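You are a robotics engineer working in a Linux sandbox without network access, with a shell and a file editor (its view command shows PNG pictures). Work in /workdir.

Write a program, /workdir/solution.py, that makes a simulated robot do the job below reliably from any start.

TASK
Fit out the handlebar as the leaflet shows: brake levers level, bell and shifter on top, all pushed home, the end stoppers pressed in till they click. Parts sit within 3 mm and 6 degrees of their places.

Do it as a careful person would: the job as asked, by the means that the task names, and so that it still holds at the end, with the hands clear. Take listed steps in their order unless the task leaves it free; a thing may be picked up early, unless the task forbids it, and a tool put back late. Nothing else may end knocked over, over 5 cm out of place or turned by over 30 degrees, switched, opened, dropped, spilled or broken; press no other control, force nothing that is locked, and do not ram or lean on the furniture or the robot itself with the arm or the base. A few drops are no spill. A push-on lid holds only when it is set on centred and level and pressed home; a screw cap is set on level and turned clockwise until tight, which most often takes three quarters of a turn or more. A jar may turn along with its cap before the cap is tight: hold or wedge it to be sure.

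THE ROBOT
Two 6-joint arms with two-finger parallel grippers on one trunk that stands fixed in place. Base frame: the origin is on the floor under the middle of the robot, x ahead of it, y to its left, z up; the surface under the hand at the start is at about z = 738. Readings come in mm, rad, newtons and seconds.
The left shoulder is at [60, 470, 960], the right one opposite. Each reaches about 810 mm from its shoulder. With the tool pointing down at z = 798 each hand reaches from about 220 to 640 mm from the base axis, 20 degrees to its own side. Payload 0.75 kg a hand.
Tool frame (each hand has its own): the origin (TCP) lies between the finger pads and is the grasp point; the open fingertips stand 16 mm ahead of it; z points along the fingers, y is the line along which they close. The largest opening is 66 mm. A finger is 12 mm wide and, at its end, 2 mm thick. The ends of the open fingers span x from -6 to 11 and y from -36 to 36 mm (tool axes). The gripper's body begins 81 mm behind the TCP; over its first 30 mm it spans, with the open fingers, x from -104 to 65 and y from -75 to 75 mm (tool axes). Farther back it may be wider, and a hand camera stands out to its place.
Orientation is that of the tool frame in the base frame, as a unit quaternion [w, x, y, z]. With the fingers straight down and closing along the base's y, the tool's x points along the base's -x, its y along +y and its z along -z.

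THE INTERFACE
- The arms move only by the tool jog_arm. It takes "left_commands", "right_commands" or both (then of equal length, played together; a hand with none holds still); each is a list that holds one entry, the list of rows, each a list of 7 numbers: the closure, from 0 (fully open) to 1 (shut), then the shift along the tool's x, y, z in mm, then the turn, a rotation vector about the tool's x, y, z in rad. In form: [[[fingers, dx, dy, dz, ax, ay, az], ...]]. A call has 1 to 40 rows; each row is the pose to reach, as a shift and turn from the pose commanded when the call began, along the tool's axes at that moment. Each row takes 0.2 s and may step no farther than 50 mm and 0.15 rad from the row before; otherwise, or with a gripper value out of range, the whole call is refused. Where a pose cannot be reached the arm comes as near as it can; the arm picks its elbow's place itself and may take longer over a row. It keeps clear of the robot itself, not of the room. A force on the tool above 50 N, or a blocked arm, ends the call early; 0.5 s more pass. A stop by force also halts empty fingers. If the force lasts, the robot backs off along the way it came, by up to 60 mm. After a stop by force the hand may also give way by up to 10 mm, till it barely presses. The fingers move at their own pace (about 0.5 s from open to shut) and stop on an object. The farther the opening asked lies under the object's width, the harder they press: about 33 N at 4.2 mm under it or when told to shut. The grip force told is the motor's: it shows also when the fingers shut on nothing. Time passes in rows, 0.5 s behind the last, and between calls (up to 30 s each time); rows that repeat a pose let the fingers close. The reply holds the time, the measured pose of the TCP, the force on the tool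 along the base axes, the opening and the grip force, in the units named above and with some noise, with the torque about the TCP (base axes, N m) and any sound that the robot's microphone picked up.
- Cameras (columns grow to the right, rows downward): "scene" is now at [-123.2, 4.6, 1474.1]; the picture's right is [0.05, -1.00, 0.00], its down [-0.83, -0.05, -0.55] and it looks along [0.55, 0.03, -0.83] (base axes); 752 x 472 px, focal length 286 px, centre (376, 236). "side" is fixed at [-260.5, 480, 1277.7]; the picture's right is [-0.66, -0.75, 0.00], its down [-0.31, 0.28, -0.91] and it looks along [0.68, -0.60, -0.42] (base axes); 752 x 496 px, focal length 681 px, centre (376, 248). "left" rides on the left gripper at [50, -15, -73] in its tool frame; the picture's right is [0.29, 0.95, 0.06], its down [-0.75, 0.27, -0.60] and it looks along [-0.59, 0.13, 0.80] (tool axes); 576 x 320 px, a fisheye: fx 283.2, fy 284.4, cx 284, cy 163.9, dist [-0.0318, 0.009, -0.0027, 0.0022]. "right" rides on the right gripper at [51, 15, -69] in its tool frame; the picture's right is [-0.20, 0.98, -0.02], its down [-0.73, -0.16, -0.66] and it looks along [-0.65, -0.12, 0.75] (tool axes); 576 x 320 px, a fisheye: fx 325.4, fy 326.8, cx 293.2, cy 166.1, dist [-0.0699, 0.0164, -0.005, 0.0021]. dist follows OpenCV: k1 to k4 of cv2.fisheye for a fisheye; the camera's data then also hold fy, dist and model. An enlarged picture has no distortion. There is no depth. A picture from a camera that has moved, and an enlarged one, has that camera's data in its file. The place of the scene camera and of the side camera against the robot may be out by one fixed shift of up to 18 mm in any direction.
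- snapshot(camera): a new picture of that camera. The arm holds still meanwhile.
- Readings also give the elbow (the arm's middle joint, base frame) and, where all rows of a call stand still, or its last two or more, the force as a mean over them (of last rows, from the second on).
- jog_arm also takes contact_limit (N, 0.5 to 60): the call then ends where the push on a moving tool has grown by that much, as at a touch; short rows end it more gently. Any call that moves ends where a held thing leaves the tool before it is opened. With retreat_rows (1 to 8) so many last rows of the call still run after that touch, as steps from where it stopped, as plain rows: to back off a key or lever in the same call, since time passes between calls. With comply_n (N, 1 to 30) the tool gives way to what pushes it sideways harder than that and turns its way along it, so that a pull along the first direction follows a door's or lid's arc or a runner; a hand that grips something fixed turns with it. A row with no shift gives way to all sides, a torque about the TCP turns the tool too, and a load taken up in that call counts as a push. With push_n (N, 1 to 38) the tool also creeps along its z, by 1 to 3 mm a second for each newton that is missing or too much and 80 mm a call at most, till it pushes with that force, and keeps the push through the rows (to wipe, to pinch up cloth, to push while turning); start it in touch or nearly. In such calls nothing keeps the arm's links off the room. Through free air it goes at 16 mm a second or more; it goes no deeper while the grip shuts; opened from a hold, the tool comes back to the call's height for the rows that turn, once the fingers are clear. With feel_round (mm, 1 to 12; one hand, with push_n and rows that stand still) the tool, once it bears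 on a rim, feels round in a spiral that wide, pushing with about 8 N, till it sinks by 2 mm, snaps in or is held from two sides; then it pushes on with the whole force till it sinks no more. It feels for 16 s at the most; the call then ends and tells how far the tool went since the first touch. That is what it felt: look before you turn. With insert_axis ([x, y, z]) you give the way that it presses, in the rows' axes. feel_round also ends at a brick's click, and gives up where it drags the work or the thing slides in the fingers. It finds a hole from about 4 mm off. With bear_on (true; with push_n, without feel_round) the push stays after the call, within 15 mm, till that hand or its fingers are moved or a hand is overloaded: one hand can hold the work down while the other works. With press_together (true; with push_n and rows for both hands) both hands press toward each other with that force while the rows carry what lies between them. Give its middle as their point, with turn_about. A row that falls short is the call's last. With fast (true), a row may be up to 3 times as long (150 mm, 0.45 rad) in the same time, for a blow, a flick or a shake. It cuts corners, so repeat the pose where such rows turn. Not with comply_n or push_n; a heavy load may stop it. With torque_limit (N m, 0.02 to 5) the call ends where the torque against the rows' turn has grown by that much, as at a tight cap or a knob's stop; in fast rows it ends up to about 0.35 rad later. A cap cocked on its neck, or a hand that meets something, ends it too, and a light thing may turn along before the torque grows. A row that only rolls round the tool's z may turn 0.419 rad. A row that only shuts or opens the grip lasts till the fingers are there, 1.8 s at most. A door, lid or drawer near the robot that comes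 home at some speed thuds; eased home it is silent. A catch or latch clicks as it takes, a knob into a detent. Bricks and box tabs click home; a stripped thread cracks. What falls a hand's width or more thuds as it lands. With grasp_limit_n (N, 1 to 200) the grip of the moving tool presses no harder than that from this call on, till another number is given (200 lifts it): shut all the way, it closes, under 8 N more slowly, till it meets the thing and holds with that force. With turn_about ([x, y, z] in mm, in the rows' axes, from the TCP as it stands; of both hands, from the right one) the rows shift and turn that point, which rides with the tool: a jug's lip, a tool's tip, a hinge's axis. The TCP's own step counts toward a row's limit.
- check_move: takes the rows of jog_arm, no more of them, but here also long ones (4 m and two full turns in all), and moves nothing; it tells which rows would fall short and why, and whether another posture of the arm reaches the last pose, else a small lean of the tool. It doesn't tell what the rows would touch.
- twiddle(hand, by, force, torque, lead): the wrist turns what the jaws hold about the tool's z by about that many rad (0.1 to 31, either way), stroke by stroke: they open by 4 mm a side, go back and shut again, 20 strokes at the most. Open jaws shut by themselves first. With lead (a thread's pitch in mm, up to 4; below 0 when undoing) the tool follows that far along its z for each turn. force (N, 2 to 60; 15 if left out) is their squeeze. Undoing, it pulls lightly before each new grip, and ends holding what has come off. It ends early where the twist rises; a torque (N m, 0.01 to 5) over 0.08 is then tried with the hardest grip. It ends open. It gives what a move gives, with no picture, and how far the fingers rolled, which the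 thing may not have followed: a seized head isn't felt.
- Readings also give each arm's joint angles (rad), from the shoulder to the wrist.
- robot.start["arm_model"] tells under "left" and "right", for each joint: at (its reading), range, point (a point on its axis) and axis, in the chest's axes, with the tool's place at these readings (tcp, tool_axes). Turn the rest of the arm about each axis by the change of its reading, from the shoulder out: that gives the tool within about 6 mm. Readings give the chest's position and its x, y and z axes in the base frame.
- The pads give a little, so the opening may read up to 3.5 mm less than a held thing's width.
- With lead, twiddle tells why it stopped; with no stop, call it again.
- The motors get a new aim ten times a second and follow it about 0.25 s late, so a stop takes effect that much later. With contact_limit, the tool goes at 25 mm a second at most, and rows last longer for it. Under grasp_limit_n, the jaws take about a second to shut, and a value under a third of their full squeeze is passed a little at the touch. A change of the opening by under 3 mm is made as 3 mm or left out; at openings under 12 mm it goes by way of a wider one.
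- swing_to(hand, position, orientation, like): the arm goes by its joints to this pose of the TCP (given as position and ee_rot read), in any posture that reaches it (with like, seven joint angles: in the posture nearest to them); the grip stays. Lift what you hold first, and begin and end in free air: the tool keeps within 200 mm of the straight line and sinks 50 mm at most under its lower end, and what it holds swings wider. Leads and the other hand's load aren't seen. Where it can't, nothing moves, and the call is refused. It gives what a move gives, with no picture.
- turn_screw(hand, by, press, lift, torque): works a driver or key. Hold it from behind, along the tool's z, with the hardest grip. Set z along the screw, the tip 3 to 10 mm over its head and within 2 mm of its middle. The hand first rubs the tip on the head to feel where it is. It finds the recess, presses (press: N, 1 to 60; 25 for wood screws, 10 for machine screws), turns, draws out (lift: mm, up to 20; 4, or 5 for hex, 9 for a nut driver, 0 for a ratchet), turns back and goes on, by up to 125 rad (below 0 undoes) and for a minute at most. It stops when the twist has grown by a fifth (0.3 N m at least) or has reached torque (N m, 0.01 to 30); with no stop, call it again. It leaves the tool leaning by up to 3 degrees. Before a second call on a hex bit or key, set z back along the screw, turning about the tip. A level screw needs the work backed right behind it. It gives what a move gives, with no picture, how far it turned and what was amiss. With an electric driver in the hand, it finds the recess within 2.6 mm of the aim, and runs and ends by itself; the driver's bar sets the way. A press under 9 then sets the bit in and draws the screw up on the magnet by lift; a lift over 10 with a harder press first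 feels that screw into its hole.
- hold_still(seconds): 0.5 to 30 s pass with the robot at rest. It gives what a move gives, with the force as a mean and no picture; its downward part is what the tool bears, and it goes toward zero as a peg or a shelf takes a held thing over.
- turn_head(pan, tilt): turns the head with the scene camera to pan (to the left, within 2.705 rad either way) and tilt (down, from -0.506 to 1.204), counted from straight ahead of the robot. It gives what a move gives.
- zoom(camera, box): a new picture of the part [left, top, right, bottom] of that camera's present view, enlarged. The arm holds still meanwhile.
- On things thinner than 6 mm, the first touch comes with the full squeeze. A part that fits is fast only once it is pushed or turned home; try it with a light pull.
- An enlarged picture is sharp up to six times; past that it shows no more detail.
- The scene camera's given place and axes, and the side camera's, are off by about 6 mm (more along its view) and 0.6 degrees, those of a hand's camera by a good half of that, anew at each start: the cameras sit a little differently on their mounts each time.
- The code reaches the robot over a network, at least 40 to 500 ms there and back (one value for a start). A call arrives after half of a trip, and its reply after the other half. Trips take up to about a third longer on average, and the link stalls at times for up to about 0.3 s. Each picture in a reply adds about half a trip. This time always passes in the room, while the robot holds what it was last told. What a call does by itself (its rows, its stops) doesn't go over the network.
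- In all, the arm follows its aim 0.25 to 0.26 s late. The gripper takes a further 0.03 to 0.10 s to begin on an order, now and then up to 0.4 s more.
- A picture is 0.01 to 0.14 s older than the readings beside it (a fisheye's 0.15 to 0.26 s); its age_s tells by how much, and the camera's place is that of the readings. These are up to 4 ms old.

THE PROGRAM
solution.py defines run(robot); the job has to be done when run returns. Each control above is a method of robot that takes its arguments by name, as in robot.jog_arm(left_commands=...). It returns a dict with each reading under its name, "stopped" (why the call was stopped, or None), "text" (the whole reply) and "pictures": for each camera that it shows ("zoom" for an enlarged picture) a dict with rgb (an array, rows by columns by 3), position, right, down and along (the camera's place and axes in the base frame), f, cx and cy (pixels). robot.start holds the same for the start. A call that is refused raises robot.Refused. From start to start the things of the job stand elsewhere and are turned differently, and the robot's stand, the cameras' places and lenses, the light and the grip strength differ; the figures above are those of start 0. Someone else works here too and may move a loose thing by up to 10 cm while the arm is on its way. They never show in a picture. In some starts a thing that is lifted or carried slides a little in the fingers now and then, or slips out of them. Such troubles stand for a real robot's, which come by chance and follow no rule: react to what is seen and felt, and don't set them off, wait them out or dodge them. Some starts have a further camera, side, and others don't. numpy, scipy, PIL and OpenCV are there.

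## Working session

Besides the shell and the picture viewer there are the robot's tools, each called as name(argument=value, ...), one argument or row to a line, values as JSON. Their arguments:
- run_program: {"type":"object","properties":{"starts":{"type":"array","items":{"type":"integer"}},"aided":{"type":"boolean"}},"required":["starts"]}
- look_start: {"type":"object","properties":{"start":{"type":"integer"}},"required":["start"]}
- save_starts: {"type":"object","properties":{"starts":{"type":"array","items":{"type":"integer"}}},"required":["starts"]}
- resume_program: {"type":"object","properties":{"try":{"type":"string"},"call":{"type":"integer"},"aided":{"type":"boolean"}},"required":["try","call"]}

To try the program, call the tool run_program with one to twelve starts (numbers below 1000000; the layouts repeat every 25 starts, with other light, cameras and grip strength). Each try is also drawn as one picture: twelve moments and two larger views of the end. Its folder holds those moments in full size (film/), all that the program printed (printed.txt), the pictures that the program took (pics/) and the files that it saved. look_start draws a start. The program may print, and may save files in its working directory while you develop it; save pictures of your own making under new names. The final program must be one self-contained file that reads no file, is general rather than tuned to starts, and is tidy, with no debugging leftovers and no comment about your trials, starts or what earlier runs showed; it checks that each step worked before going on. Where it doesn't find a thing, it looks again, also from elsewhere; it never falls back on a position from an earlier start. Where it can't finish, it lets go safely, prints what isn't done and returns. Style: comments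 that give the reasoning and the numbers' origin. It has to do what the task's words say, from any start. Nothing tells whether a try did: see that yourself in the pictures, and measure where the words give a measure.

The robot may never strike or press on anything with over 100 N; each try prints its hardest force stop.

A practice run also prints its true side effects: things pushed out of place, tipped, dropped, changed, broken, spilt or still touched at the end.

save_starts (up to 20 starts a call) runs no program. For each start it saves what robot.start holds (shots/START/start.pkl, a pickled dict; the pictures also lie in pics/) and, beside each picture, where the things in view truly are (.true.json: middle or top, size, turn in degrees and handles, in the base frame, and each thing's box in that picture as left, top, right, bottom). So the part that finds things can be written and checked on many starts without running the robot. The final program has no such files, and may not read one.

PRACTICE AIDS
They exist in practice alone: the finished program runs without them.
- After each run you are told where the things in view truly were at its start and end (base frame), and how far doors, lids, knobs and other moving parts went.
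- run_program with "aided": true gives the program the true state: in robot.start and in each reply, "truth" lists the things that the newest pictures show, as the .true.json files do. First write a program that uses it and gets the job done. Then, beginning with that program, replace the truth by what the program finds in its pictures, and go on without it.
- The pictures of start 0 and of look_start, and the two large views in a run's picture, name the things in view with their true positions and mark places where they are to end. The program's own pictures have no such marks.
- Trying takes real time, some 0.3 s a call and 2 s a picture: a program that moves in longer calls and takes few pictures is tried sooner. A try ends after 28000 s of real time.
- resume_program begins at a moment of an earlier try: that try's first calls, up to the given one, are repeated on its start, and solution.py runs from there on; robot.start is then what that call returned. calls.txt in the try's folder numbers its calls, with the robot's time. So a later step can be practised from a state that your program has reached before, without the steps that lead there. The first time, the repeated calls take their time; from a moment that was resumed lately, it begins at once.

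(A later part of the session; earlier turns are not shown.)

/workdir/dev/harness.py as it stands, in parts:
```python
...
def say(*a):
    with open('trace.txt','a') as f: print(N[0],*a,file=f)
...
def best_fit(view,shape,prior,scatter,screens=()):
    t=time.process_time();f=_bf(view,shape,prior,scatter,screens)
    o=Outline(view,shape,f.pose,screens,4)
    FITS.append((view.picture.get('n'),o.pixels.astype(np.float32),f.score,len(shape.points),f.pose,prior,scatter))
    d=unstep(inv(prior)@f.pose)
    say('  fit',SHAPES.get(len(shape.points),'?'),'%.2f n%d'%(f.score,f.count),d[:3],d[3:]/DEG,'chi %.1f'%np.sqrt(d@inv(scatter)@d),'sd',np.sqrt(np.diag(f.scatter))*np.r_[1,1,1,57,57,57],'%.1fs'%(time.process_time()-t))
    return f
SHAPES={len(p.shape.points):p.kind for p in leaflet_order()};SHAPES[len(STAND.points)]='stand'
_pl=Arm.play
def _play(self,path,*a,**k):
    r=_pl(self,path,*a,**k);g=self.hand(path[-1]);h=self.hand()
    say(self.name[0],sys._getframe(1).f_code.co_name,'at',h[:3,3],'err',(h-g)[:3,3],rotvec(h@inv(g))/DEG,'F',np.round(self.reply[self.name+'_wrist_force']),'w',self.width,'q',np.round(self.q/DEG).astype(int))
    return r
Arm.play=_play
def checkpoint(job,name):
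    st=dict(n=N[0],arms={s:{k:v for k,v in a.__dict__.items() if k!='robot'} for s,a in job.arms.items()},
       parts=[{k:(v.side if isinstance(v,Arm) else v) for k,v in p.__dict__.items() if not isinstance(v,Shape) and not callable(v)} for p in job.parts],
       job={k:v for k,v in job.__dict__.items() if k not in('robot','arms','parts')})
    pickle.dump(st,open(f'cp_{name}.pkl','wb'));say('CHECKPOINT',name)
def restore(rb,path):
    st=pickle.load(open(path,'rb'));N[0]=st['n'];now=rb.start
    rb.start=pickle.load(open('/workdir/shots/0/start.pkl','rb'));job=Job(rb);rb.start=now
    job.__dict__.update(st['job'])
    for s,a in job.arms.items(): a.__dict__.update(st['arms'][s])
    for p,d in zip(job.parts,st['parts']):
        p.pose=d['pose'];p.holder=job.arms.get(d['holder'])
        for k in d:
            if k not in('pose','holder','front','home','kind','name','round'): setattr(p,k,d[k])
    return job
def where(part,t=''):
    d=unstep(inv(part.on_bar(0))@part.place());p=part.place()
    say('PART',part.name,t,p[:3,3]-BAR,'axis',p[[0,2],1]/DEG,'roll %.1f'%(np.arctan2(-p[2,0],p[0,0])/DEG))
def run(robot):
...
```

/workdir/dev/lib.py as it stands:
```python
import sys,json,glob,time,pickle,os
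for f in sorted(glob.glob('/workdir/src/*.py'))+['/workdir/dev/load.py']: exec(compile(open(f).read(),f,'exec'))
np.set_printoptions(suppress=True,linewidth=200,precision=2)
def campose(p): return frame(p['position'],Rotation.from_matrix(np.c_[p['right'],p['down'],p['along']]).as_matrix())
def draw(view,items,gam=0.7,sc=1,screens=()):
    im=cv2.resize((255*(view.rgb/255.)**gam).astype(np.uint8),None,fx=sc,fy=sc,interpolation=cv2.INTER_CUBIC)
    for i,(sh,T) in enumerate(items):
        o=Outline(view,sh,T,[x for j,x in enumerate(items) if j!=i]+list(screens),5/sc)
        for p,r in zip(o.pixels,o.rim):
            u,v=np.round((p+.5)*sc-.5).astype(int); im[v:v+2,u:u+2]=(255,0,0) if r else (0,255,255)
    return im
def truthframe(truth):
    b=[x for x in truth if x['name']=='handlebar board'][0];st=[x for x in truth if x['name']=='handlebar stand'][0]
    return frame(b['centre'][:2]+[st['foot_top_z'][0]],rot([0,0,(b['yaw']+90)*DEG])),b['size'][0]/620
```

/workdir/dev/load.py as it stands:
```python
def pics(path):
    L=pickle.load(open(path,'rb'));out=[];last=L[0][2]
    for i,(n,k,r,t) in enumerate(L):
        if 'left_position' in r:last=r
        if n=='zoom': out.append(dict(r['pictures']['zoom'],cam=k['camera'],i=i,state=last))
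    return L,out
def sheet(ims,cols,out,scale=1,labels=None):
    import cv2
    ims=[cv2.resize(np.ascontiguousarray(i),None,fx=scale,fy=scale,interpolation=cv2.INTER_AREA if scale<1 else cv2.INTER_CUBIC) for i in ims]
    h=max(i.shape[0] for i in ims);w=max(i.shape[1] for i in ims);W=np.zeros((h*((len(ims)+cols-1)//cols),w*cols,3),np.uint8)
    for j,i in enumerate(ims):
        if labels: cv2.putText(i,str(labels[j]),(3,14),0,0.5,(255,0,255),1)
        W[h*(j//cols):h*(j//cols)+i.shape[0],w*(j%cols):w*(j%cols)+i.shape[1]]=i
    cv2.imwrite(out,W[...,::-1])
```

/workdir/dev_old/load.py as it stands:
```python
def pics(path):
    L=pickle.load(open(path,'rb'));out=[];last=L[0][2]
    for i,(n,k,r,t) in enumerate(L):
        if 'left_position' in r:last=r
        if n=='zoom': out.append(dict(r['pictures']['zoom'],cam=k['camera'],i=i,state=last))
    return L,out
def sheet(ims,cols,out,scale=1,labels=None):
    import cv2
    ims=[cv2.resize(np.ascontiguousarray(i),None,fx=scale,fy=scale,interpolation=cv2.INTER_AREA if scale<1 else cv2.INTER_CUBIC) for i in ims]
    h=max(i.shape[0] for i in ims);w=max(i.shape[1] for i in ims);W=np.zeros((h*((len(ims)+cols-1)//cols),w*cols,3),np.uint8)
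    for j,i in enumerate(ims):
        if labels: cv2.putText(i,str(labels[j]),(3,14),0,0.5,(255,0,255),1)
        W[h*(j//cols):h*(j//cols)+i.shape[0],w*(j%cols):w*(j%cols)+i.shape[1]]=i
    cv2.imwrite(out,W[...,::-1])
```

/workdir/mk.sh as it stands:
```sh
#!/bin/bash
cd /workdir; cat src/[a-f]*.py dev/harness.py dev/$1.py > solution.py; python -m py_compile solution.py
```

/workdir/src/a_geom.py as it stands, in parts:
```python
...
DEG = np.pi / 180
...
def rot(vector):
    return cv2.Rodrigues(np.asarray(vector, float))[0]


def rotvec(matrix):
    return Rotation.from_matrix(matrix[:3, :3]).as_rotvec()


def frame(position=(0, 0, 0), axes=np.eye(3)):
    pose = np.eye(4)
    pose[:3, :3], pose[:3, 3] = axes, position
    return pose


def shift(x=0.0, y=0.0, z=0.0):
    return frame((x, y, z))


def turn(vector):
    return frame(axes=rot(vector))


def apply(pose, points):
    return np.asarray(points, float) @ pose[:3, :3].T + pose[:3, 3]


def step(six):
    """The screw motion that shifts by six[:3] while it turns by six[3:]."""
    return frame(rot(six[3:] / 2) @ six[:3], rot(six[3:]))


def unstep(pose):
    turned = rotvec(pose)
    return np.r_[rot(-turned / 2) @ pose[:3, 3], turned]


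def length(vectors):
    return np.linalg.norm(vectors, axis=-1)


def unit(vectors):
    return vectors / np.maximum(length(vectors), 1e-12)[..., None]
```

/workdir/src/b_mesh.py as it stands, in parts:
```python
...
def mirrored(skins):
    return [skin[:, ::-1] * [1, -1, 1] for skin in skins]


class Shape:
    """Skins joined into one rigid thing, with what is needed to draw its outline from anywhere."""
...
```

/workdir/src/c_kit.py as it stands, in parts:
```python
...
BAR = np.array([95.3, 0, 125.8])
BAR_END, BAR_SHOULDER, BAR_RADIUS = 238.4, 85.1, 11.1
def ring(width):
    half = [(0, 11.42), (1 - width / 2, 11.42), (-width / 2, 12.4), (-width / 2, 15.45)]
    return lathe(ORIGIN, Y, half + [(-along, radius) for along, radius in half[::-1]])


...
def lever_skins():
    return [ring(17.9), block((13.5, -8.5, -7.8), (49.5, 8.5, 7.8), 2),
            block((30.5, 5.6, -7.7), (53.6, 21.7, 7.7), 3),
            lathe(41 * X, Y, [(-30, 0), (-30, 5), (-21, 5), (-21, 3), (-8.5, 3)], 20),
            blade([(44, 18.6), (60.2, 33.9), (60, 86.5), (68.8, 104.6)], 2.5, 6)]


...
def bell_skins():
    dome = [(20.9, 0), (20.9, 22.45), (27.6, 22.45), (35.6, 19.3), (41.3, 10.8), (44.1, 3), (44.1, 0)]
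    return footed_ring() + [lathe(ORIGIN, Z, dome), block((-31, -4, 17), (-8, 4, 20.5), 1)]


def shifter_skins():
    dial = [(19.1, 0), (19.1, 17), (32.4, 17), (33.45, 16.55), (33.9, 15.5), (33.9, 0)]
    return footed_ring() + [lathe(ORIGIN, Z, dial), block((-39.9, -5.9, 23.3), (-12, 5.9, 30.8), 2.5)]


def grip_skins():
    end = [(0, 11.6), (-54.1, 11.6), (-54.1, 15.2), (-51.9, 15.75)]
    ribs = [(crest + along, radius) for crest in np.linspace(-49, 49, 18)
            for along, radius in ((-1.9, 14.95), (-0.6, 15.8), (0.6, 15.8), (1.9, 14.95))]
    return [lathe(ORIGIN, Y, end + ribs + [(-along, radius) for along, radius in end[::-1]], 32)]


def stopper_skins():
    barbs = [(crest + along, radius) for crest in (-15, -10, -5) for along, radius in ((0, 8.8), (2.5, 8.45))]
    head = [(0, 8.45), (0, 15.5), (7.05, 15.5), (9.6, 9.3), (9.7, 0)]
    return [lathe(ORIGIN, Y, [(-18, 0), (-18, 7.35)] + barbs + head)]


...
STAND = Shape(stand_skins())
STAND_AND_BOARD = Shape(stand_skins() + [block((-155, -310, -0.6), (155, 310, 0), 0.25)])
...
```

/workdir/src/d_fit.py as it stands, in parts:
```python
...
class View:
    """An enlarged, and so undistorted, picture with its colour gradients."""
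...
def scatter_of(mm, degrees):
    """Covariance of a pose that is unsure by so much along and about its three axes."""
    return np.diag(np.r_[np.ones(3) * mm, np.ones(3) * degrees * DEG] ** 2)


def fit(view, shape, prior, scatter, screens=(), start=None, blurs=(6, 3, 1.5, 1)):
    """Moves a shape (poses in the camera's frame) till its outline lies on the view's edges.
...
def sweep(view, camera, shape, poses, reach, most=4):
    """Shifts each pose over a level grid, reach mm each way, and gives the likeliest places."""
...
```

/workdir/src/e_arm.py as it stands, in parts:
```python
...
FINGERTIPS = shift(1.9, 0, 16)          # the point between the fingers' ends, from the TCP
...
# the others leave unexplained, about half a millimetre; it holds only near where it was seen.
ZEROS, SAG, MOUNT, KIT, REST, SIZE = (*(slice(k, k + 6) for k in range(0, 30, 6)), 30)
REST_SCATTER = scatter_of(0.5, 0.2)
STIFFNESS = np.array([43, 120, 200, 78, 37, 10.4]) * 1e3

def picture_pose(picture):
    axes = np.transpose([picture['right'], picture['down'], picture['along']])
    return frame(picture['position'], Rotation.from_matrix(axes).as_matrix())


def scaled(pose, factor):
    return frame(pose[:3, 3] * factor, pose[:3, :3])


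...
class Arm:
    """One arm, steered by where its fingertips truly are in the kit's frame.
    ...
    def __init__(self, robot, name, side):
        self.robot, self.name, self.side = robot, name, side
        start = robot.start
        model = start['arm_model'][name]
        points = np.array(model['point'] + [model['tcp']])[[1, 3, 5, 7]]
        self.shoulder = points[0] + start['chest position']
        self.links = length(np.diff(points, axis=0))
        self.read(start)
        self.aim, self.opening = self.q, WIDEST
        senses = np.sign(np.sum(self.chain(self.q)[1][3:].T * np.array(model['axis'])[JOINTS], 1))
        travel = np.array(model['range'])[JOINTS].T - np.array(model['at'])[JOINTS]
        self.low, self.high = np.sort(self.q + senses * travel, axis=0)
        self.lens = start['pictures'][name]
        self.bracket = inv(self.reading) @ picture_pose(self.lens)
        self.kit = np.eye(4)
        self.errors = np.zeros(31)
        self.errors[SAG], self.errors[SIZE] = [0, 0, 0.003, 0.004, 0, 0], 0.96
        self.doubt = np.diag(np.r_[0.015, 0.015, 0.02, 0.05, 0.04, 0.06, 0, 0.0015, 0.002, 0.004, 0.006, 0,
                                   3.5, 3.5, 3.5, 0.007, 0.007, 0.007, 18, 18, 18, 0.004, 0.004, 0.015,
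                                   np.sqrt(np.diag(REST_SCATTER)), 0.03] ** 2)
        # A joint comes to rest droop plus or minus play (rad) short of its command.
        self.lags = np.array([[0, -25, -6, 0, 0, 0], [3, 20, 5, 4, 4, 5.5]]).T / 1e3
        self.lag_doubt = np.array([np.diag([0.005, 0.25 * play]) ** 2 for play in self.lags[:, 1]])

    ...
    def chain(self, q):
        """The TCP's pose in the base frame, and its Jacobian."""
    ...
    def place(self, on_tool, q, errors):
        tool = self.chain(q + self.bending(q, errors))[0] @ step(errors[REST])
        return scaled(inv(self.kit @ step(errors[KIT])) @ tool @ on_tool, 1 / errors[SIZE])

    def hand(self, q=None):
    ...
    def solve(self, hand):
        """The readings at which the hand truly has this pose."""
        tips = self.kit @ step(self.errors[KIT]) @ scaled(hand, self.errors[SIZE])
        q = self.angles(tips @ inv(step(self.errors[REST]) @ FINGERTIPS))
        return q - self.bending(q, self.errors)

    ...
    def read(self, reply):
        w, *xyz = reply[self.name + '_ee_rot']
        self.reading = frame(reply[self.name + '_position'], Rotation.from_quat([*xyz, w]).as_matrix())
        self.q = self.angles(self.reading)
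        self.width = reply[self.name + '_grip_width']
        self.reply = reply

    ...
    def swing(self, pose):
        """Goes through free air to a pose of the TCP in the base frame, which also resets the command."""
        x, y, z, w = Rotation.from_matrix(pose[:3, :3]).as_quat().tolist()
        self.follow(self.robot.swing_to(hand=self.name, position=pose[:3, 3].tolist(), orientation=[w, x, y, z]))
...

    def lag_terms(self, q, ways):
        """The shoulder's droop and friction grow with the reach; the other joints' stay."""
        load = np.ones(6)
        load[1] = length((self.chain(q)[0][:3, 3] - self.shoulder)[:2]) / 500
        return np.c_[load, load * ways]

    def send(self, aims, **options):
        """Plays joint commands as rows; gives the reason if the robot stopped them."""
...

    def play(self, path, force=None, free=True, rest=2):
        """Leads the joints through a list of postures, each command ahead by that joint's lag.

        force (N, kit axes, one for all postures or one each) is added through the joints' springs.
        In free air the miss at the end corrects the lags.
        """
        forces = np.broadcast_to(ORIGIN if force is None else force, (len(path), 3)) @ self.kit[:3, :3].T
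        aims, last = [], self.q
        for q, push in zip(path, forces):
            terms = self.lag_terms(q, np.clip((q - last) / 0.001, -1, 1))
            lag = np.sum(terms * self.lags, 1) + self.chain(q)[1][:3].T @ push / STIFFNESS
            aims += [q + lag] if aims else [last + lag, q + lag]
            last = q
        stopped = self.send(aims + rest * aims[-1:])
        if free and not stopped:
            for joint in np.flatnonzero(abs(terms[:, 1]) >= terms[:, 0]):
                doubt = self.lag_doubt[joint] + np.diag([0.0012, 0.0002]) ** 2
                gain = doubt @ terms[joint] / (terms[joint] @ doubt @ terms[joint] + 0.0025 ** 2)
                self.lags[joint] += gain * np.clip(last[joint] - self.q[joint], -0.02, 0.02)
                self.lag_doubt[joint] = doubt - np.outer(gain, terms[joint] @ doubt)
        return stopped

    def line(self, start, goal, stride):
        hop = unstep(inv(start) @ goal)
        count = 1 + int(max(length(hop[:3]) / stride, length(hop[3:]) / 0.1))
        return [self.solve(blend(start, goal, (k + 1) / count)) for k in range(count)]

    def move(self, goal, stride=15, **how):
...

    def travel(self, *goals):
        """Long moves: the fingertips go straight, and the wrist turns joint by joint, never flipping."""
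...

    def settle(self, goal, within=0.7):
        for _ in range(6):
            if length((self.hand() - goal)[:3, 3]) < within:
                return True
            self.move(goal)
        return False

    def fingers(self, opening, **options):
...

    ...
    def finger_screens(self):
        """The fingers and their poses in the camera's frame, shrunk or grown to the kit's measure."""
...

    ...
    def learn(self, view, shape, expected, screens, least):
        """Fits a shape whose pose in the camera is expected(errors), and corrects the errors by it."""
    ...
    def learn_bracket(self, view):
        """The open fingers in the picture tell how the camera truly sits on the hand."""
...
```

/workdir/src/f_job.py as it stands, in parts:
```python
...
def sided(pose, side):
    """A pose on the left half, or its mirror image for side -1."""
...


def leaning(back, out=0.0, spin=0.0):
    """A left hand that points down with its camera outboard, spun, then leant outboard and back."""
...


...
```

```bash
cd /workdir && cat > dev/reach.py <<'E'
exec(open('/workdir/dev/lib.py').read())
np.set_printoptions(precision=0)
ARMS=[]
for n in range(25):
    class R: start=pickle.load(open(f'/workdir/shots/{n}/start.pkl','rb'))
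    tr=json.load(open(f'/workdir/shots/{n}/pics/000_scene.true.json'))['things']
    Tb,s=truthframe(tr)
    for name,side in(('left',1),('right',-1)):
        a=Arm(R,name,side);a.kit=Tb;a.errors[SIZE]=s;a.n=n;ARMS.append(a)
def spare(a,hand):
    T=a.kit@scaled(hand,a.errors[SIZE])@inv(FINGERTIPS)
    return a.links[0]+a.links[1]-length(apply(T,-a.links[2]*Z)-a.shoulder)
def show(name,T):
    q=np.array([a.solve(sided(T,a.side)) for a in ARMS])/DEG;sp=np.array([spare(a,sided(T,a.side)) for a in ARMS]);o=np.argsort(sp)[:4]
    print('%-26s'%name,'spare',sp[o],[ARMS[i].n*ARMS[i].side for i in o],'sh',q[:,1].max().round(),'elb',np.sort(q[:,2])[[0,3,25]],'j5',np.sort(q[:,4])[[0,3,-1]],'j6',np.sort(q[:,5])[[0,-1]])
E
cat > /tmp/b3.py <<'E'
exec(open('/workdir/dev/reach.py').read())
print([(a.n,a.kit[:3,3].round().tolist(),round(rotvec(a.kit)[2]/DEG)) for a in ARMS[::2]])
for psi in(0,15,25):
  for back in(30,40,50,60):
    g=shift(z=24)@turn(-psi*DEG*Z)@leaning(back,0,90)@shift(z=4)
    show(f'B {psi} {back} pick',shift(-45,70,21.7)@g)
    show(f'B {psi} {back} end',frame(BAR+260*Y)@g)
    show(f'B {psi} {back} home',frame(BAR+111*Y)@g)
E
python /tmp/b3.py
```

```text
[(0, [452.0, -39.0, 750.0], -2), (1, [419.0, 31.0, 760.0], 6), (2, [399.0, 130.0, 756.0], 14), (3, [462.0, 53.0, 753.0], -3), (4, [415.0, 131.0, 748.0], 5), (5, [437.0, -39.0, 757.0], 1), (6, [402.0, 69.0, 747.0], 9), (7, [409.0, -92.0, 751.0], 0), (8, [437.0, -2.0, 744.0], -6), (9, [453.0, 21.0, 758.0], 4), (10, [427.0, -24.0, 750.0], 13), (11, [413.0, 20.0, 752.0], -11), (12, [384.0, 70.0, 747.0], 8), (13, [413.0, 81.0, 757.0], 0), (14, [469.0, 21.0, 742.0], 1), (15, [441.0, 44.0, 752.0], -8), (16, [439.0, 14.0, 746.0], -4), (17, [424.0, 65.0, 756.0], 8), (18, [472.0, 129.0, 754.0], 12), (19, [441.0, 19.0,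 745.0], -6), (20, [424.0, -20.0, 744.0], 1), (21, [443.0, 2.0, 760.0], -7), (22, [444.0, 48.0, 743.0], -1), (23, [426.0, 129.0, 744.0], 9), (24, [452.0, -66.0, 759.0], -1)]
B 0 30 pick                spare [29. 41. 48. 61.] [-18, -4, -23, -2] sh 70.0 elb [35. 51. 79.] j5 [30. 33. 59.] j6 [-111.   98.]
B 0 30 end                 spare [20. 66. 68. 86.] [-18, -2, -23, -4] sh 63.0 elb [29. 61. 84.] j5 [28. 31. 60.] j6 [-75.  75.]
B 0 30 home                spare [-53. -20. -12. -11.] [-18, -23, -2, -4] sh 79.0 elb [-1. -1. 59.] j5 [40. 44. 81.] j6 [-75.  75.]
B 0 40 pick                spare [49. 55. 64. 79.] [-18, -4, -23, -2] sh 67.0 elb [46. 59. 84.] j5 [29. 34. 59.] j6 [-128.  122.]
B 0 40 end                 spare [ 51.  96.  97. 113.] [-18, -2, -23, -4] sh 56.0 elb [47. 71. 92.] j5 [18. 21. 43.] j6 [-93.  94.]
B 0 40 home                spare [-26.   5.  11.  14.] [-18, -23, -4, -2] sh 81.0 elb [-1. 24. 66.] j5 [34. 36. 68.] j6 [-94.  88.]
B 0 50 pick                spare [64. 65. 76. 90.] [-18, -4, -23, 7] sh 67.0 elb [53. 63. 87.] j5 [35. 40. 63.] j6 [-145.  140.]
B 0 50 end                 spare [ 78. 123. 123. 137.] [-18, -23, -2, -4] sh 53.0 elb [58. 78. 99.] j5 [11. 17. 44.] j6 [-125.  117.]
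B 0 50 home                spare [-2. 26. 31. 36.] [-18, -23, -4, -2] sh 83.0 elb [-1. 39. 73.] j5 [27. 33. 60.] j6 [-114.  103.]
B 0 60 pick                spare [70. 74. 83. 93.] [-4, -18, -23, 7] sh 69.0 elb [55. 64. 88.] j5 [46. 48. 69.] j6 [-156.  153.]
B 0 60 end                 spare [100. 144. 145. 155.] [-18, -23, -2, -4] sh 52.0 elb [ 66.  83. 105.] j5 [19. 24. 51.] j6 [-152.  149.]
B 0 60 home                spare [16. 43. 46. 55.] [-18, -23, -4, -2] sh 72.0 elb [26. 48. 78.] j5 [29. 34. 60.] j6 [-132.  127.]
B 15 30 pick               spare [46. 64. 68. 80.] [-18, -4, -23, -2] sh 65.0 elb [44. 59. 85.] j5 [20. 22. 47.] j6 [-103.   88.]
B 15 30 end                spare [ 28.  75.  79. 100.] [-18, -2, -23, -4] sh 60.0 elb [35. 66. 86.] j5 [24. 25. 55.] j6 [-56.  56.]
B 15 30 home               spare [-40.  -5.   2.   6.] [-18, -23, -2, -4] sh 79.0 elb [-1. 16. 65.] j5 [32. 36. 74.] j6 [-60.  60.]
B 15 40 pick               spare [ 72.  84.  91. 105.] [-18, -4, -23, -2] sh 62.0 elb [56. 68. 91.] j5 [17. 22. 46.] j6 [-132.  126.]
B 15 40 end                spare [ 62. 109. 112. 132.] [-18, -2, -23, -4] sh 54.0 elb [52. 76. 95.] j5 [ 8. 11. 35.] j6 [-81.  82.]
B 15 40 home               spare [-9. 25. 33. 35.] [-18, -23, -2, -4] sh 81.0 elb [-1. 39. 75.] j5 [21. 24. 62.] j6 [-81.  77.]
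B 15 50 pick               spare [ 93. 101. 110. 125.] [-18, -4, -23, -2] sh 61.0 elb [64. 74. 96.] j5 [26. 28. 50.] j6 [-153.  150.]
B 15 50 end                spare [ 92. 139. 141. 160.] [-18, -2, -23, -4] sh 50.0 elb [ 63.  85. 102.] j5 [ 0.  4. 30.] j6 [-172.  171.]
B 15 50 home               spare [19. 52. 60. 61.] [-18, -23, -4, -2] sh 68.0 elb [28. 51. 82.] j5 [12. 17. 42.] j6 [-113.  102.]
B 15 60 pick               spare [108. 111. 122. 137.] [-18, -4, -23, 7] sh 62.0 elb [69. 78. 98.] j5 [31. 39. 56.] j6 [-166.  163.]
B 15 60 end                spare [117. 164. 165. 183.] [-18, -2, -23, -4] sh 49.0 elb [ 72.  91. 108.] j5 [ 9. 16. 38.] j6 [-180.  178.]
B 15 60 home               spare [42. 73. 80. 83.] [-18, -23, -4, -2] sh 64.0 elb [42. 60. 87.] j5 [14. 19. 44.] j6 [-145.  141.]
B 25 30 pick               spare [54. 75. 78. 89.] [-18, -4, -23, -2] sh 64.0 elb [48. 62. 88.] j5 [15. 16. 40.] j6 [-97.  79.]
B 25 30 end                spare [ 29.  77.  81. 104.] [-18, -2, -23, -4] sh 60.0 elb [35. 68. 86.] j5 [22. 24. 54.] j6 [-39.  39.]
B 25 30 home               spare [-36.   1.   7.  14.] [-18, -23, -2, -4] sh 79.0 elb [-1. 24. 66.] j5 [28. 32. 71.] j6 [-47.  47.]
B 25 40 pick               spare [ 83. 100. 105. 117.] [-18, -4, -23, -2] sh 60.0 elb [60. 72. 95.] j5 [ 9. 14. 37.] j6 [-139.  133.]
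B 25 40 end                spare [ 63. 111. 115. 138.] [-18, -2, -23, -4] sh 53.0 elb [52. 78. 95.] j5 [ 7. 10. 34.] j6 [-67.  68.]
B 25 40 home               spare [-2. 34. 40. 46.] [-18, -23, -2, -4] sh 81.0 elb [-1. 44. 77.] j5 [14. 18. 60.] j6 [-68.  66.]
B 25 50 pick               spare [107. 120. 127. 140.] [-18, -4, -23, -2] sh 59.0 elb [ 69.  79. 100.] j5 [17. 22. 41.] j6 [-161.  162.]
B 25 50 end                spare [ 93. 142. 146. 168.] [-18, -2, -23, -4] sh 50.0 elb [ 64.  87. 102.] j5 [ 1.  2. 20.] j6 [-170.  156.]
B 25 50 home               spare [27. 63. 70. 74.] [-18, -23, -2, -4] sh 66.0 elb [34. 57. 86.] j5 [ 5.  7. 31.] j6 [-126.  109.]
B 25 60 pick               spare [124. 134. 142. 157.] [-18, -4, -23, -2] sh 60.0 elb [ 74.  84. 103.] j5 [23. 34. 53.] j6 [-172.  171.]
B 25 60 end                spare [118. 167. 171. 193.] [-18, -2, -23, -4] sh 49.0 elb [ 72.  94. 108.] j5 [ 4. 14. 32.] j6 [-178.  178.]
B 25 60 home               spare [51. 86. 94. 96.] [-18, -23, -2, -4] sh 62.0 elb [47. 65. 92.] j5 [11. 12. 34.] j6 [-174.  161.]
```

```bash
cd /workdir && python - <<'E'
p='/workdir/src/e_arm.py';s=open(p).read()
s=s.replace("""ZEROS, SAG, MOUNT, KIT, REST, SIZE = (*(slice(k, k + 6) for k in range(0, 30, 6)), 30)""",
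"""ZEROS, SAG, MOUNT, KIT, SLID, REST, SIZE = (*(slice(k, k + 6) for k in range(0, 36, 6)), 36)
STATES = SIZE + 1""")
s=s.replace("STIFFNESS = np.array([43, 120, 200, 78, 37, 10.4]) * 1e3","STIFFNESS = np.array([155, 265, 227, 78, 37, 10.4]) * 1e3")
s=s.replace("(31)","(STATES)")
s=s.replace("""                                   np.sqrt(np.diag(REST_SCATTER)), 0.03] ** 2)""","""                                   np.zeros(6), np.sqrt(np.diag(REST_SCATTER)), 0.03] ** 2)""")
s=s.replace("""        return scaled(inv(self.kit @ step(errors[KIT])) @ tool @ on_tool, 1 / errors[SIZE])
""","""        return step(errors[SLID]) @ scaled(inv(self.kit @ step(errors[KIT])) @ tool @ on_tool, 1 / errors[SIZE])

    def board(self):
        return step(self.errors[SLID])
""")
s=s.replace("scaled(hand, self.errors[SIZE])","scaled(inv(self.board()) @ hand, self.errors[SIZE])")
old=s[s.index("    def play(self"):s.index("    def line(self")]
new='''    def lag(self, q, ways):
        return np.sum(self.lag_terms(q, ways) * self.lags, 1)

    def play(self, path, free=True):
        """Leads the joints through a list of postures, each command ahead by that joint's lag.

        In free air the miss at the end corrects the lags.
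        """
        aims, last = [], self.q
        for q in path:
            terms, lag = self.lag_terms(q, q - last), self.lag(q, q - last)
            aims += [q + lag] if aims else [last + lag, q + lag]
            last = q
        stopped = self.send(aims + 2 * aims[-1:])
        if free and not stopped:
            for joint in np.flatnonzero(abs(terms[:, 1]) >= terms[:, 0]):
                doubt = self.lag_doubt[joint] + np.diag([0.0012, 0.0002]) ** 2
                gain = doubt @ terms[joint] / (terms[joint] @ doubt @ terms[joint] + 0.0025 ** 2)
                self.lags[joint] += gain * np.clip(last[joint] - self.q[joint], -0.02, 0.02)
                self.lag_doubt[joint] = doubt - np.outer(gain, terms[joint] @ doubt)
        return stopped

    def bear(self, hand, force):
        """Presses with a force (N) at a pose, by winding the joints' springs up past their friction."""
        q = self.solve(hand)
        ways = self.solve(frame(unit(force)) @ hand) - q
        slopes = self.chain(q)[1][:3]
        aim = q + self.lag(q, ways) + slopes.T @ unit(slopes @ ways) * length(force) / STIFFNESS
        return self.send([*np.linspace(self.aim, aim, 4)[1:], aim, aim])

    def push(self):
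        """The force (N) with which the fingertips press, as the joints' springs tell it."""
        droop, play = (self.lag_terms(self.q, 1) * self.lags).T
        levers = self.chain(self.q)[1][:3].T / STIFFNESS[:, None]
        weighted = levers.T / (play ** 2 + 0.003 ** 2)
        force = np.linalg.solve(weighted @ levers + np.eye(3) / 20 ** 2, weighted @ (self.aim - self.q - droop))
        return force @ self.kit[:3, :3]

'''
s=s.replace(old,new)
s=s.replace("return np.c_[load, load * ways]","return np.c_[load, load * np.clip(ways / 0.001, -1, 1)]")
s=s.replace('''    def settle(self, goal, within=0.7):
        for _ in range(6):
            if length((self.hand() - goal)[:3, 3]) < within:
                return True
            self.move(goal)
        return False
''','''    def miss(self, goal):
        return length((self.hand() - goal)[:3, 3])

    def settle(self, goal, within=0.7, **how):
        for _ in range(4):
            if self.miss(goal) > within:
                self.move(goal, **how)
''')
open(p,'w').write(s)
E
cat > src/f_job.py <<'E'


# ---------------------------------------------------------------- the job

class Trouble(Exception):
    """A step that did not work."""


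def sided(pose, side):
    """A pose on the left half, or its mirror image for side -1."""
    mirror = np.diag([1, side, 1, 1])
    return mirror @ pose @ mirror


def leaning(back, out=0.0, spin=0.0):
    """A left hand that points down with its camera outboard, spun, then leant outboard and back."""
    down = frame(axes=np.transpose([Y, X, -Z]))
    return turn(-back * DEG * Y) @ turn(-out * DEG * X) @ turn(spin * DEG * Z) @ down


def on_bar(side, y, back=0.0):
    return frame(BAR + side * y * Y) @ turn(-back * DEG * Y)


def upright(pose):
    """The same pose of a round part, rolled about its axis till its z points up."""
    across = unit(np.cross(pose[:3, 1], Z))
    return frame(pose[:3, 3], np.transpose([across, pose[:3, 1], np.cross(across, pose[:3, 1])]))


class Part:
    """A part of the kit: pose is in the board's frame, the hand's or, once it is mounted, the stand's."""

    def __init__(self, kind, side, skins, rack, front, home, grasps, opening):
        self.kind, self.side = kind, side
        self.name = f"{'left' if side > 0 else 'right'} {kind}"
        self.shape = Shape(skins if side > 0 else mirrored(skins))
        self.pose = sided(rack, side)
        self.front, self.home, self.opening = front, home, opening
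        self.grasps = [sided(grasp, side) for grasp in grasps]
        self.round = kind in ('collar', 'grip', 'stopper')
        self.holder, self.mounted, self.back = None, False, 0

    def place(self, arm):
        """The pose in the stand's frame, as far as that arm knows it."""
        if self.holder:
            return self.holder.hand() @ self.pose
        return self.pose if self.mounted else arm.board() @ self.pose

    def hand_for(self, y):
        """Where the hand has to be for the held part to sit on the bar at y."""
        return on_bar(self.side, y, self.back) @ inv(self.pose)

    def along(self):
        return self.side * self.place(self.holder)[1, 3]


def leaflet_order():
    def over_top(height):
        return [shift(z=height) @ turn(-spin * DEG * Z) @ leaning(back, 0, 90) @ shift(z=4)
                for spin, back in ((0, 30), (0, 40), (15, 40), (15, 48), (15, 55))]

    def across(y, depth, *leans):
        return [shift(y=y) @ leaning(back, out) @ shift(z=depth) for back, out in leans]

    lever = (lever_skins(), frame((-36.7, 165.6, 30.3), rot(np.radians([18.5, 22.5, 0]))), 9, 94,
             across(0, 6, (55, 0), (55, 10), (55, -8), (55, 18)), 38)
    bell = (bell_skins(), shift(-45, 70, 21.7), 8, 111, over_top(25), 62)
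    shifter = (shifter_skins(), shift(-45, 70, 21.7), 8, 111, over_top(27), 50)
    collar = ([ring(9.85)], shift(-120, 120, 26.6), 5, 124, across(5.5, 7, (0, 30), (-10, 30)), 46)
    grip = (grip_skins(), shift(-120, 225, 26.6), 54, 183, across(-10, 8, (0, 10), (0, 0)), 48)
    stopper = (stopper_skins(), shift(-120, 50, 26.5), 18, BAR_END, across(9, 7, (0, 25), (-10, 25)), 46)
    return [Part(kind, side, *figures) for kind, figures, sides in (
        ('lever', lever, (1, -1)), ('bell', bell, (1,)), ('shifter', shifter, (-1,)),
        ('collar', collar, (1, -1)), ('grip', grip, (1, -1)), ('stopper', stopper, (1, -1))) for side in sides]


class Job:
    def __init__(self, robot):
        self.robot = robot
        self.arms = {1: Arm(robot, 'left', 1), -1: Arm(robot, 'right', -1)}
        self.parts = leaflet_order()

    def screens(self, arm, but=None):
        back = inv(arm.camera())
        things = [(part.shape, back @ part.place(arm)) for part in self.parts if part is not but]
        return arm.finger_screens() + things + ([(STAND, back)] if but else [])

    def look(self, arm, target, mm=0.7, angle=0.55):
        """Takes a picture and finds in it the stand, which may have slid by about mm."""
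        view = arm.view(target, angle)
        for mm in (mm, 10):
            arm.doubt[SLID, SLID] += scatter_of((mm, mm, 0), (0, 0, mm / 4))
            if arm.learn(view, STAND, lambda errors: inv(arm.camera(errors)), self.screens(arm), 0.5):
                return view
        raise Trouble('the handlebar is not to be seen')

    def measure(self, arm, view, part, mm, degrees):
        expected = inv(arm.camera()) @ part.place(arm)
        degrees = np.ones(3) * degrees * [1, 0.01 if part.round else 1, 1]
        found = best_fit(view, part.shape, expected, scatter_of(mm, degrees), self.screens(arm, part))
        if found.score < 0.35:
            return False
        part.pose = part.pose @ inv(expected) @ found.pose
        return True

    def survey(self):
        for side, arm in self.arms.items():
            arm.swing(sided(shift(350, 420, 1080) @ leaning(0), side))
        self.robot.turn_head(pan=0, tilt=0.87)
        picture = self.robot.zoom(camera='scene', box=[126, 79, 626, 393])['pictures']['zoom']
        camera, view = picture_pose(picture), View(picture)
        guesses = [shift(430, y, z) @ turn(yaw * DEG * Z)
                   for y in (-100, 100) for z in (690, 715, 740) for yaw in range(-24, 25, 3)]
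        found = max((fit(view, STAND_AND_BOARD, inv(camera) @ guess, scatter_of(20, (1, 1, 3)))
                     for guess in sweep(View(picture, 160 / picture['f']), camera, STAND_AND_BOARD, guesses, 105)),
                    key=lambda f: f.score)
        if found.score < 0.5:
            raise Trouble('the handlebar is not to be seen')
        kit = camera @ scaled(found.pose, 0.96)
        for side, arm in self.arms.items():
            arm.kit = frame(kit[:3, 3], rot(rotvec(kit) * Z))

    def calibrate(self, arm):
        for k, pose in enumerate((shift(-20, 300, 250) @ leaning(0), shift(-90, 110, 200) @ leaning(15, 0, 80),
                                  shift(-60, 300, 150) @ leaning(40, -10), shift(-100, 250, 120) @ leaning(0))):
            arm.travel(sided(pose, arm.side))
            view = arm.view(arm.hand()[:3, 3], 0.7)
            arm.learn(view, STAND_AND_BOARD, lambda errors: inv(arm.camera(errors)), self.screens(arm), 0.5)
            if k in (1, 3):
                arm.learn_bracket(view)

    def plan(self, arm, part):
        """The grasp, and for a round part its roll on the bar, that leave the joints the most room."""
        def ease(choice):
            grasp, back = choice
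            places = [on_bar(part.side, y, back) for y in (BAR_END + part.front, part.home)]
            return min(arm.ease(place @ grasp) for place in places + [part.place(arm)])

        grasp, part.back = max(((grasp, back) for grasp in part.grasps
                                for back in ((10, 0, 20, -10, 30, 40, 50) if part.round else (0,))), key=ease)
        return grasp

    def pick(self, part):
        arm = self.arms[part.side]
        grasp = self.plan(arm, part)

        def hand(short):
            return (upright(part.place(arm)) if part.round else part.place(arm)) @ grasp @ shift(z=-short)

        def see(mm, degrees):
            return self.measure(arm, arm.view(part.place(arm)[:3, 3], 0.58), part, mm, degrees)

        arm.opening = part.opening
        arm.travel(shift(z=70) @ hand(45), hand(45))
        if not see((10, 15, 1.5), (2, 2, 9)):
            raise Trouble('not found')
        arm.move(hand(22))
        see(2, 2)
        arm.settle(hand(14))
        arm.move(hand(0), 4, free=False)
        arm.settle(hand(0), 1.2, free=False)
        arm.fingers(0)
        part.pose, part.holder = inv(arm.hand()) @ hand(0) @ inv(grasp), arm
        arm.move(shift(z=45) @ arm.hand(), 9, free=False)
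        see(2, 4)

    def see_held(self, part, mm=0.7):
        arm = part.holder
        return self.measure(arm, self.look(arm, part.place(arm)[:3, 3], mm), part, 1, 2)

    def offer(self, part):
        arm, mouth = part.holder, BAR_END + part.front
        here = arm.hand()
        arm.travel(shift(z=140 - here[2, 3]) @ here, shift(-90, 0, 15) @ part.hand_for(mouth + 45),
                   part.hand_for(mouth + 30))
        self.see_held(part, 4)
        arm.move(part.hand_for(mouth + 10), 4)
        self.see_held(part)
        arm.move(part.hand_for(mouth + 3), 2)
        arm.settle(part.hand_for(mouth + 3))

    def hold_bar(self, arm):
        hand = max((on_bar(arm.side, 200, back) @ sided(leaning(0, 10), arm.side) for back in (10, 20, 0, 30, 40)),
                   key=arm.ease)
        arm.opening = 50
        here = arm.hand()
        arm.travel(shift(z=max(0, 200 - here[2, 3])) @ here, hand @ shift(z=-75), hand @ shift(z=-30))
        self.look(arm, BAR + arm.side * 150 * Y, 4)
        arm.move(hand @ shift(z=7), 6)
        arm.settle(hand @ shift(z=7))
        arm.fingers(0)

    def let_go(self, arm, opening):
        arm.fingers(opening)
        arm.move(arm.hand() @ shift(z=-45), 9, free=False)
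E
python - <<'E'
p='/workdir/dev/harness.py';s=open(p).read()
s=s.replace("SHAPES[len(STAND.points)]='stand'","SHAPES[len(STAND.points)]='stand';SHAPES[len(STAND_AND_BOARD.points)]='kit'")
s=s.replace("'F',np.round(self.reply[self.name+'_wrist_force']),'w'","'P',np.round(self.push()),'w'")
s=s.replace("Arm.play=_play","""Arm.play=_play
_be=Arm.bear
def _bear(self,g,force):
    r=_be(self,g,force);h=self.hand()
    say(self.name[0],'bear',force,'at',h[:3,3],'err',(h-g)[:3,3],rotvec(h@inv(g))/DEG,'P',np.round(self.push()),'F',np.round(self.reply[self.name+'_wrist_force']),'w',self.width)
    return r
Arm.bear=_bear""")
s=s.replace("""    d=unstep(inv(part.on_bar(0))@part.place());p=part.place()
""","""    p=part.place(JOB[0].arms[part.side])
""")
s=s.replace("def checkpoint(","""JOB=[None];_ji=Job.__init__
def _init(self,rb): _ji(self,rb);JOB[0]=self
Job.__init__=_init
def checkpoint(""")
s=s.replace("'kind','name','round')","'kind','name','round','grasps','opening')")
open(p,'w').write(s)
E
cat > dev/t3.py <<'E'
def mount(job,p):
    arm=job.arms[p.side];helper=job.arms[-p.side];mouth=BAR_END+p.front
    job.hold_bar(helper)
    job.pick(p);checkpoint(job,p.name.replace(' ','_')+'_picked')
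    job.offer(p);where(p)
    for y,s in((mouth-3,1.5),(mouth-12,2)):
        arm.move(p.hand_for(y),s,free=False)
    job.see_held(p);where(p)
    if p.along()>mouth-5: raise Trouble('not on')
    y=mouth-12
    while y>p.home+4:
        y=max(y-40,p.home+4);arm.move(p.hand_for(y),4,free=False)
        job.see_held(p);where(p)
        if p.along()>y+12: break
    checkpoint(job,p.name.replace(' ','_')+'_near')
    hold=helper.hand()
    for F in(2,4,6,8,10,13,16,19,22,25,28):
        arm.bear(p.hand_for(p.along()),-p.side*F*Y)
        if 'heard' in arm.reply['text']: break
        if F>=6: helper.bear(hold,p.side*(F-2)*Y)
        if 'heard' in helper.reply['text']: break
    job.see_held(p);where(p,'pressed')
    while F>0:
        F=max(F-8,0);arm.bear(arm.hand(),-p.side*F*Y);helper.bear(hold,p.side*F*Y)
    p.pose,p.holder,p.mounted=p.place(arm),None,True
    job.let_go(arm,p.opening);job.let_go(helper,50)
    job.measure(arm,job.look(arm,p.pose[:3,3],3),p,1.5,4);where(p,'end')
    for a in(arm,helper): a.travel(shift(z=40)@a.hand(),sided(shift(-30,260,200)@leaning(10),a.side))
    checkpoint(job,p.name.replace(' ','_'))
def main(rb):
    job=Job(rb);job.survey()
    for a in job.arms.values():
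        job.calibrate(a)
    checkpoint(job,'cal')
    for p in job.parts[:4]: mount(job,p)
E
./mk.sh t3
```

```text
(no output)
```

run_program(
  starts=[9],
  aided=true,
)

```text
start 9: the program ran to its end; ended at 412 s after 234 calls; force stops 0; side effects: none; picture: runs/013_start9/film.png
truly, at the start (base frame, mm): grip collar middle [327.0, 131.0, 784.0], turned 4.0 degrees; handlebar grip middle [320.0, 234.0, 784.0], turned -176.0 degrees; grip collar middle [343.0, -105.0, 784.0], turned 4.0 degrees; handlebar grip middle [350.0, -209.0, 784.0], turned -176.0 degrees; brake lever middle [431.0, 219.0, 788.0], turned 8.0 degrees; bicycle bell middle [400.0, 86.0, 790.0], turned 4.0 degrees; bar end stopper middle [332.0, 57.0, 784.0], turned 4.0 degrees; brake lever middle [458.0, -178.0, 788.0], turned 0.0 degrees; thumb shifter middle [402.0, -52.0, 785.0], turned 4.0 degrees; bar end stopper middle [338.0, -32.0, 784.0], turned 4.0 degrees; handlebar board middle [453.0, 21.0, 762.0], turned -86.0 degrees; handlebar stand middle [527.0, 26.0, 833.0], turned -86.0 degrees
truly, at the end (base frame, mm): grip collar middle [328.0, 131.0, 784.0], turned 4.0 degrees; handlebar grip middle [321.0, 234.0, 784.0], turned -176.0 degrees; grip collar middle [345.0, -105.0, 784.0], turned 4.0 degrees; handlebar grip middle [352.0, -209.0, 784.0], turned -176.0 degrees; brake lever middle [567.0, 159.0, 881.0], turned 4.0 degrees; bicycle bell middle [537.0, 138.0, 893.0], turned 4.0 degrees; bar end stopper middle [333.0, 58.0, 784.0], turned 4.0 degrees; brake lever middle [585.0, -99.0, 883.0], turned 4.0 degrees; thumb shifter middle [545.0, -83.0, 888.0], turned 4.0 degrees; bar end stopper middle [340.0, -32.0, 784.0], turned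 4.0 degrees; handlebar stand middle [529.0, 27.0, 833.0], turned -86.0 degrees; handlebar board middle [455.0, 21.0, 762.0], turned -86.0 degrees; rusty bearing middle [673.0, 242.0, 770.0], turned 94.0 degrees; yellow cycling jersey middle [586.0, -475.0, 781.0], its own corners (two of the hem, then the upper outer ends) [[615.0, -533.0, 748.0], [565.0, -486.0, 748.0], [590.0, -369.0, 748.0], [624.0, -448.0, 747.0]], the middle of its top edge [607.0, -458.0, 823.0], 17% lying open; scrap tray middle [681.0, 347.0, 759.0], turned -86.0 degrees; handlebar leaflet middle [819.0, -39.0, 875.0], turned -69.0 degrees
```

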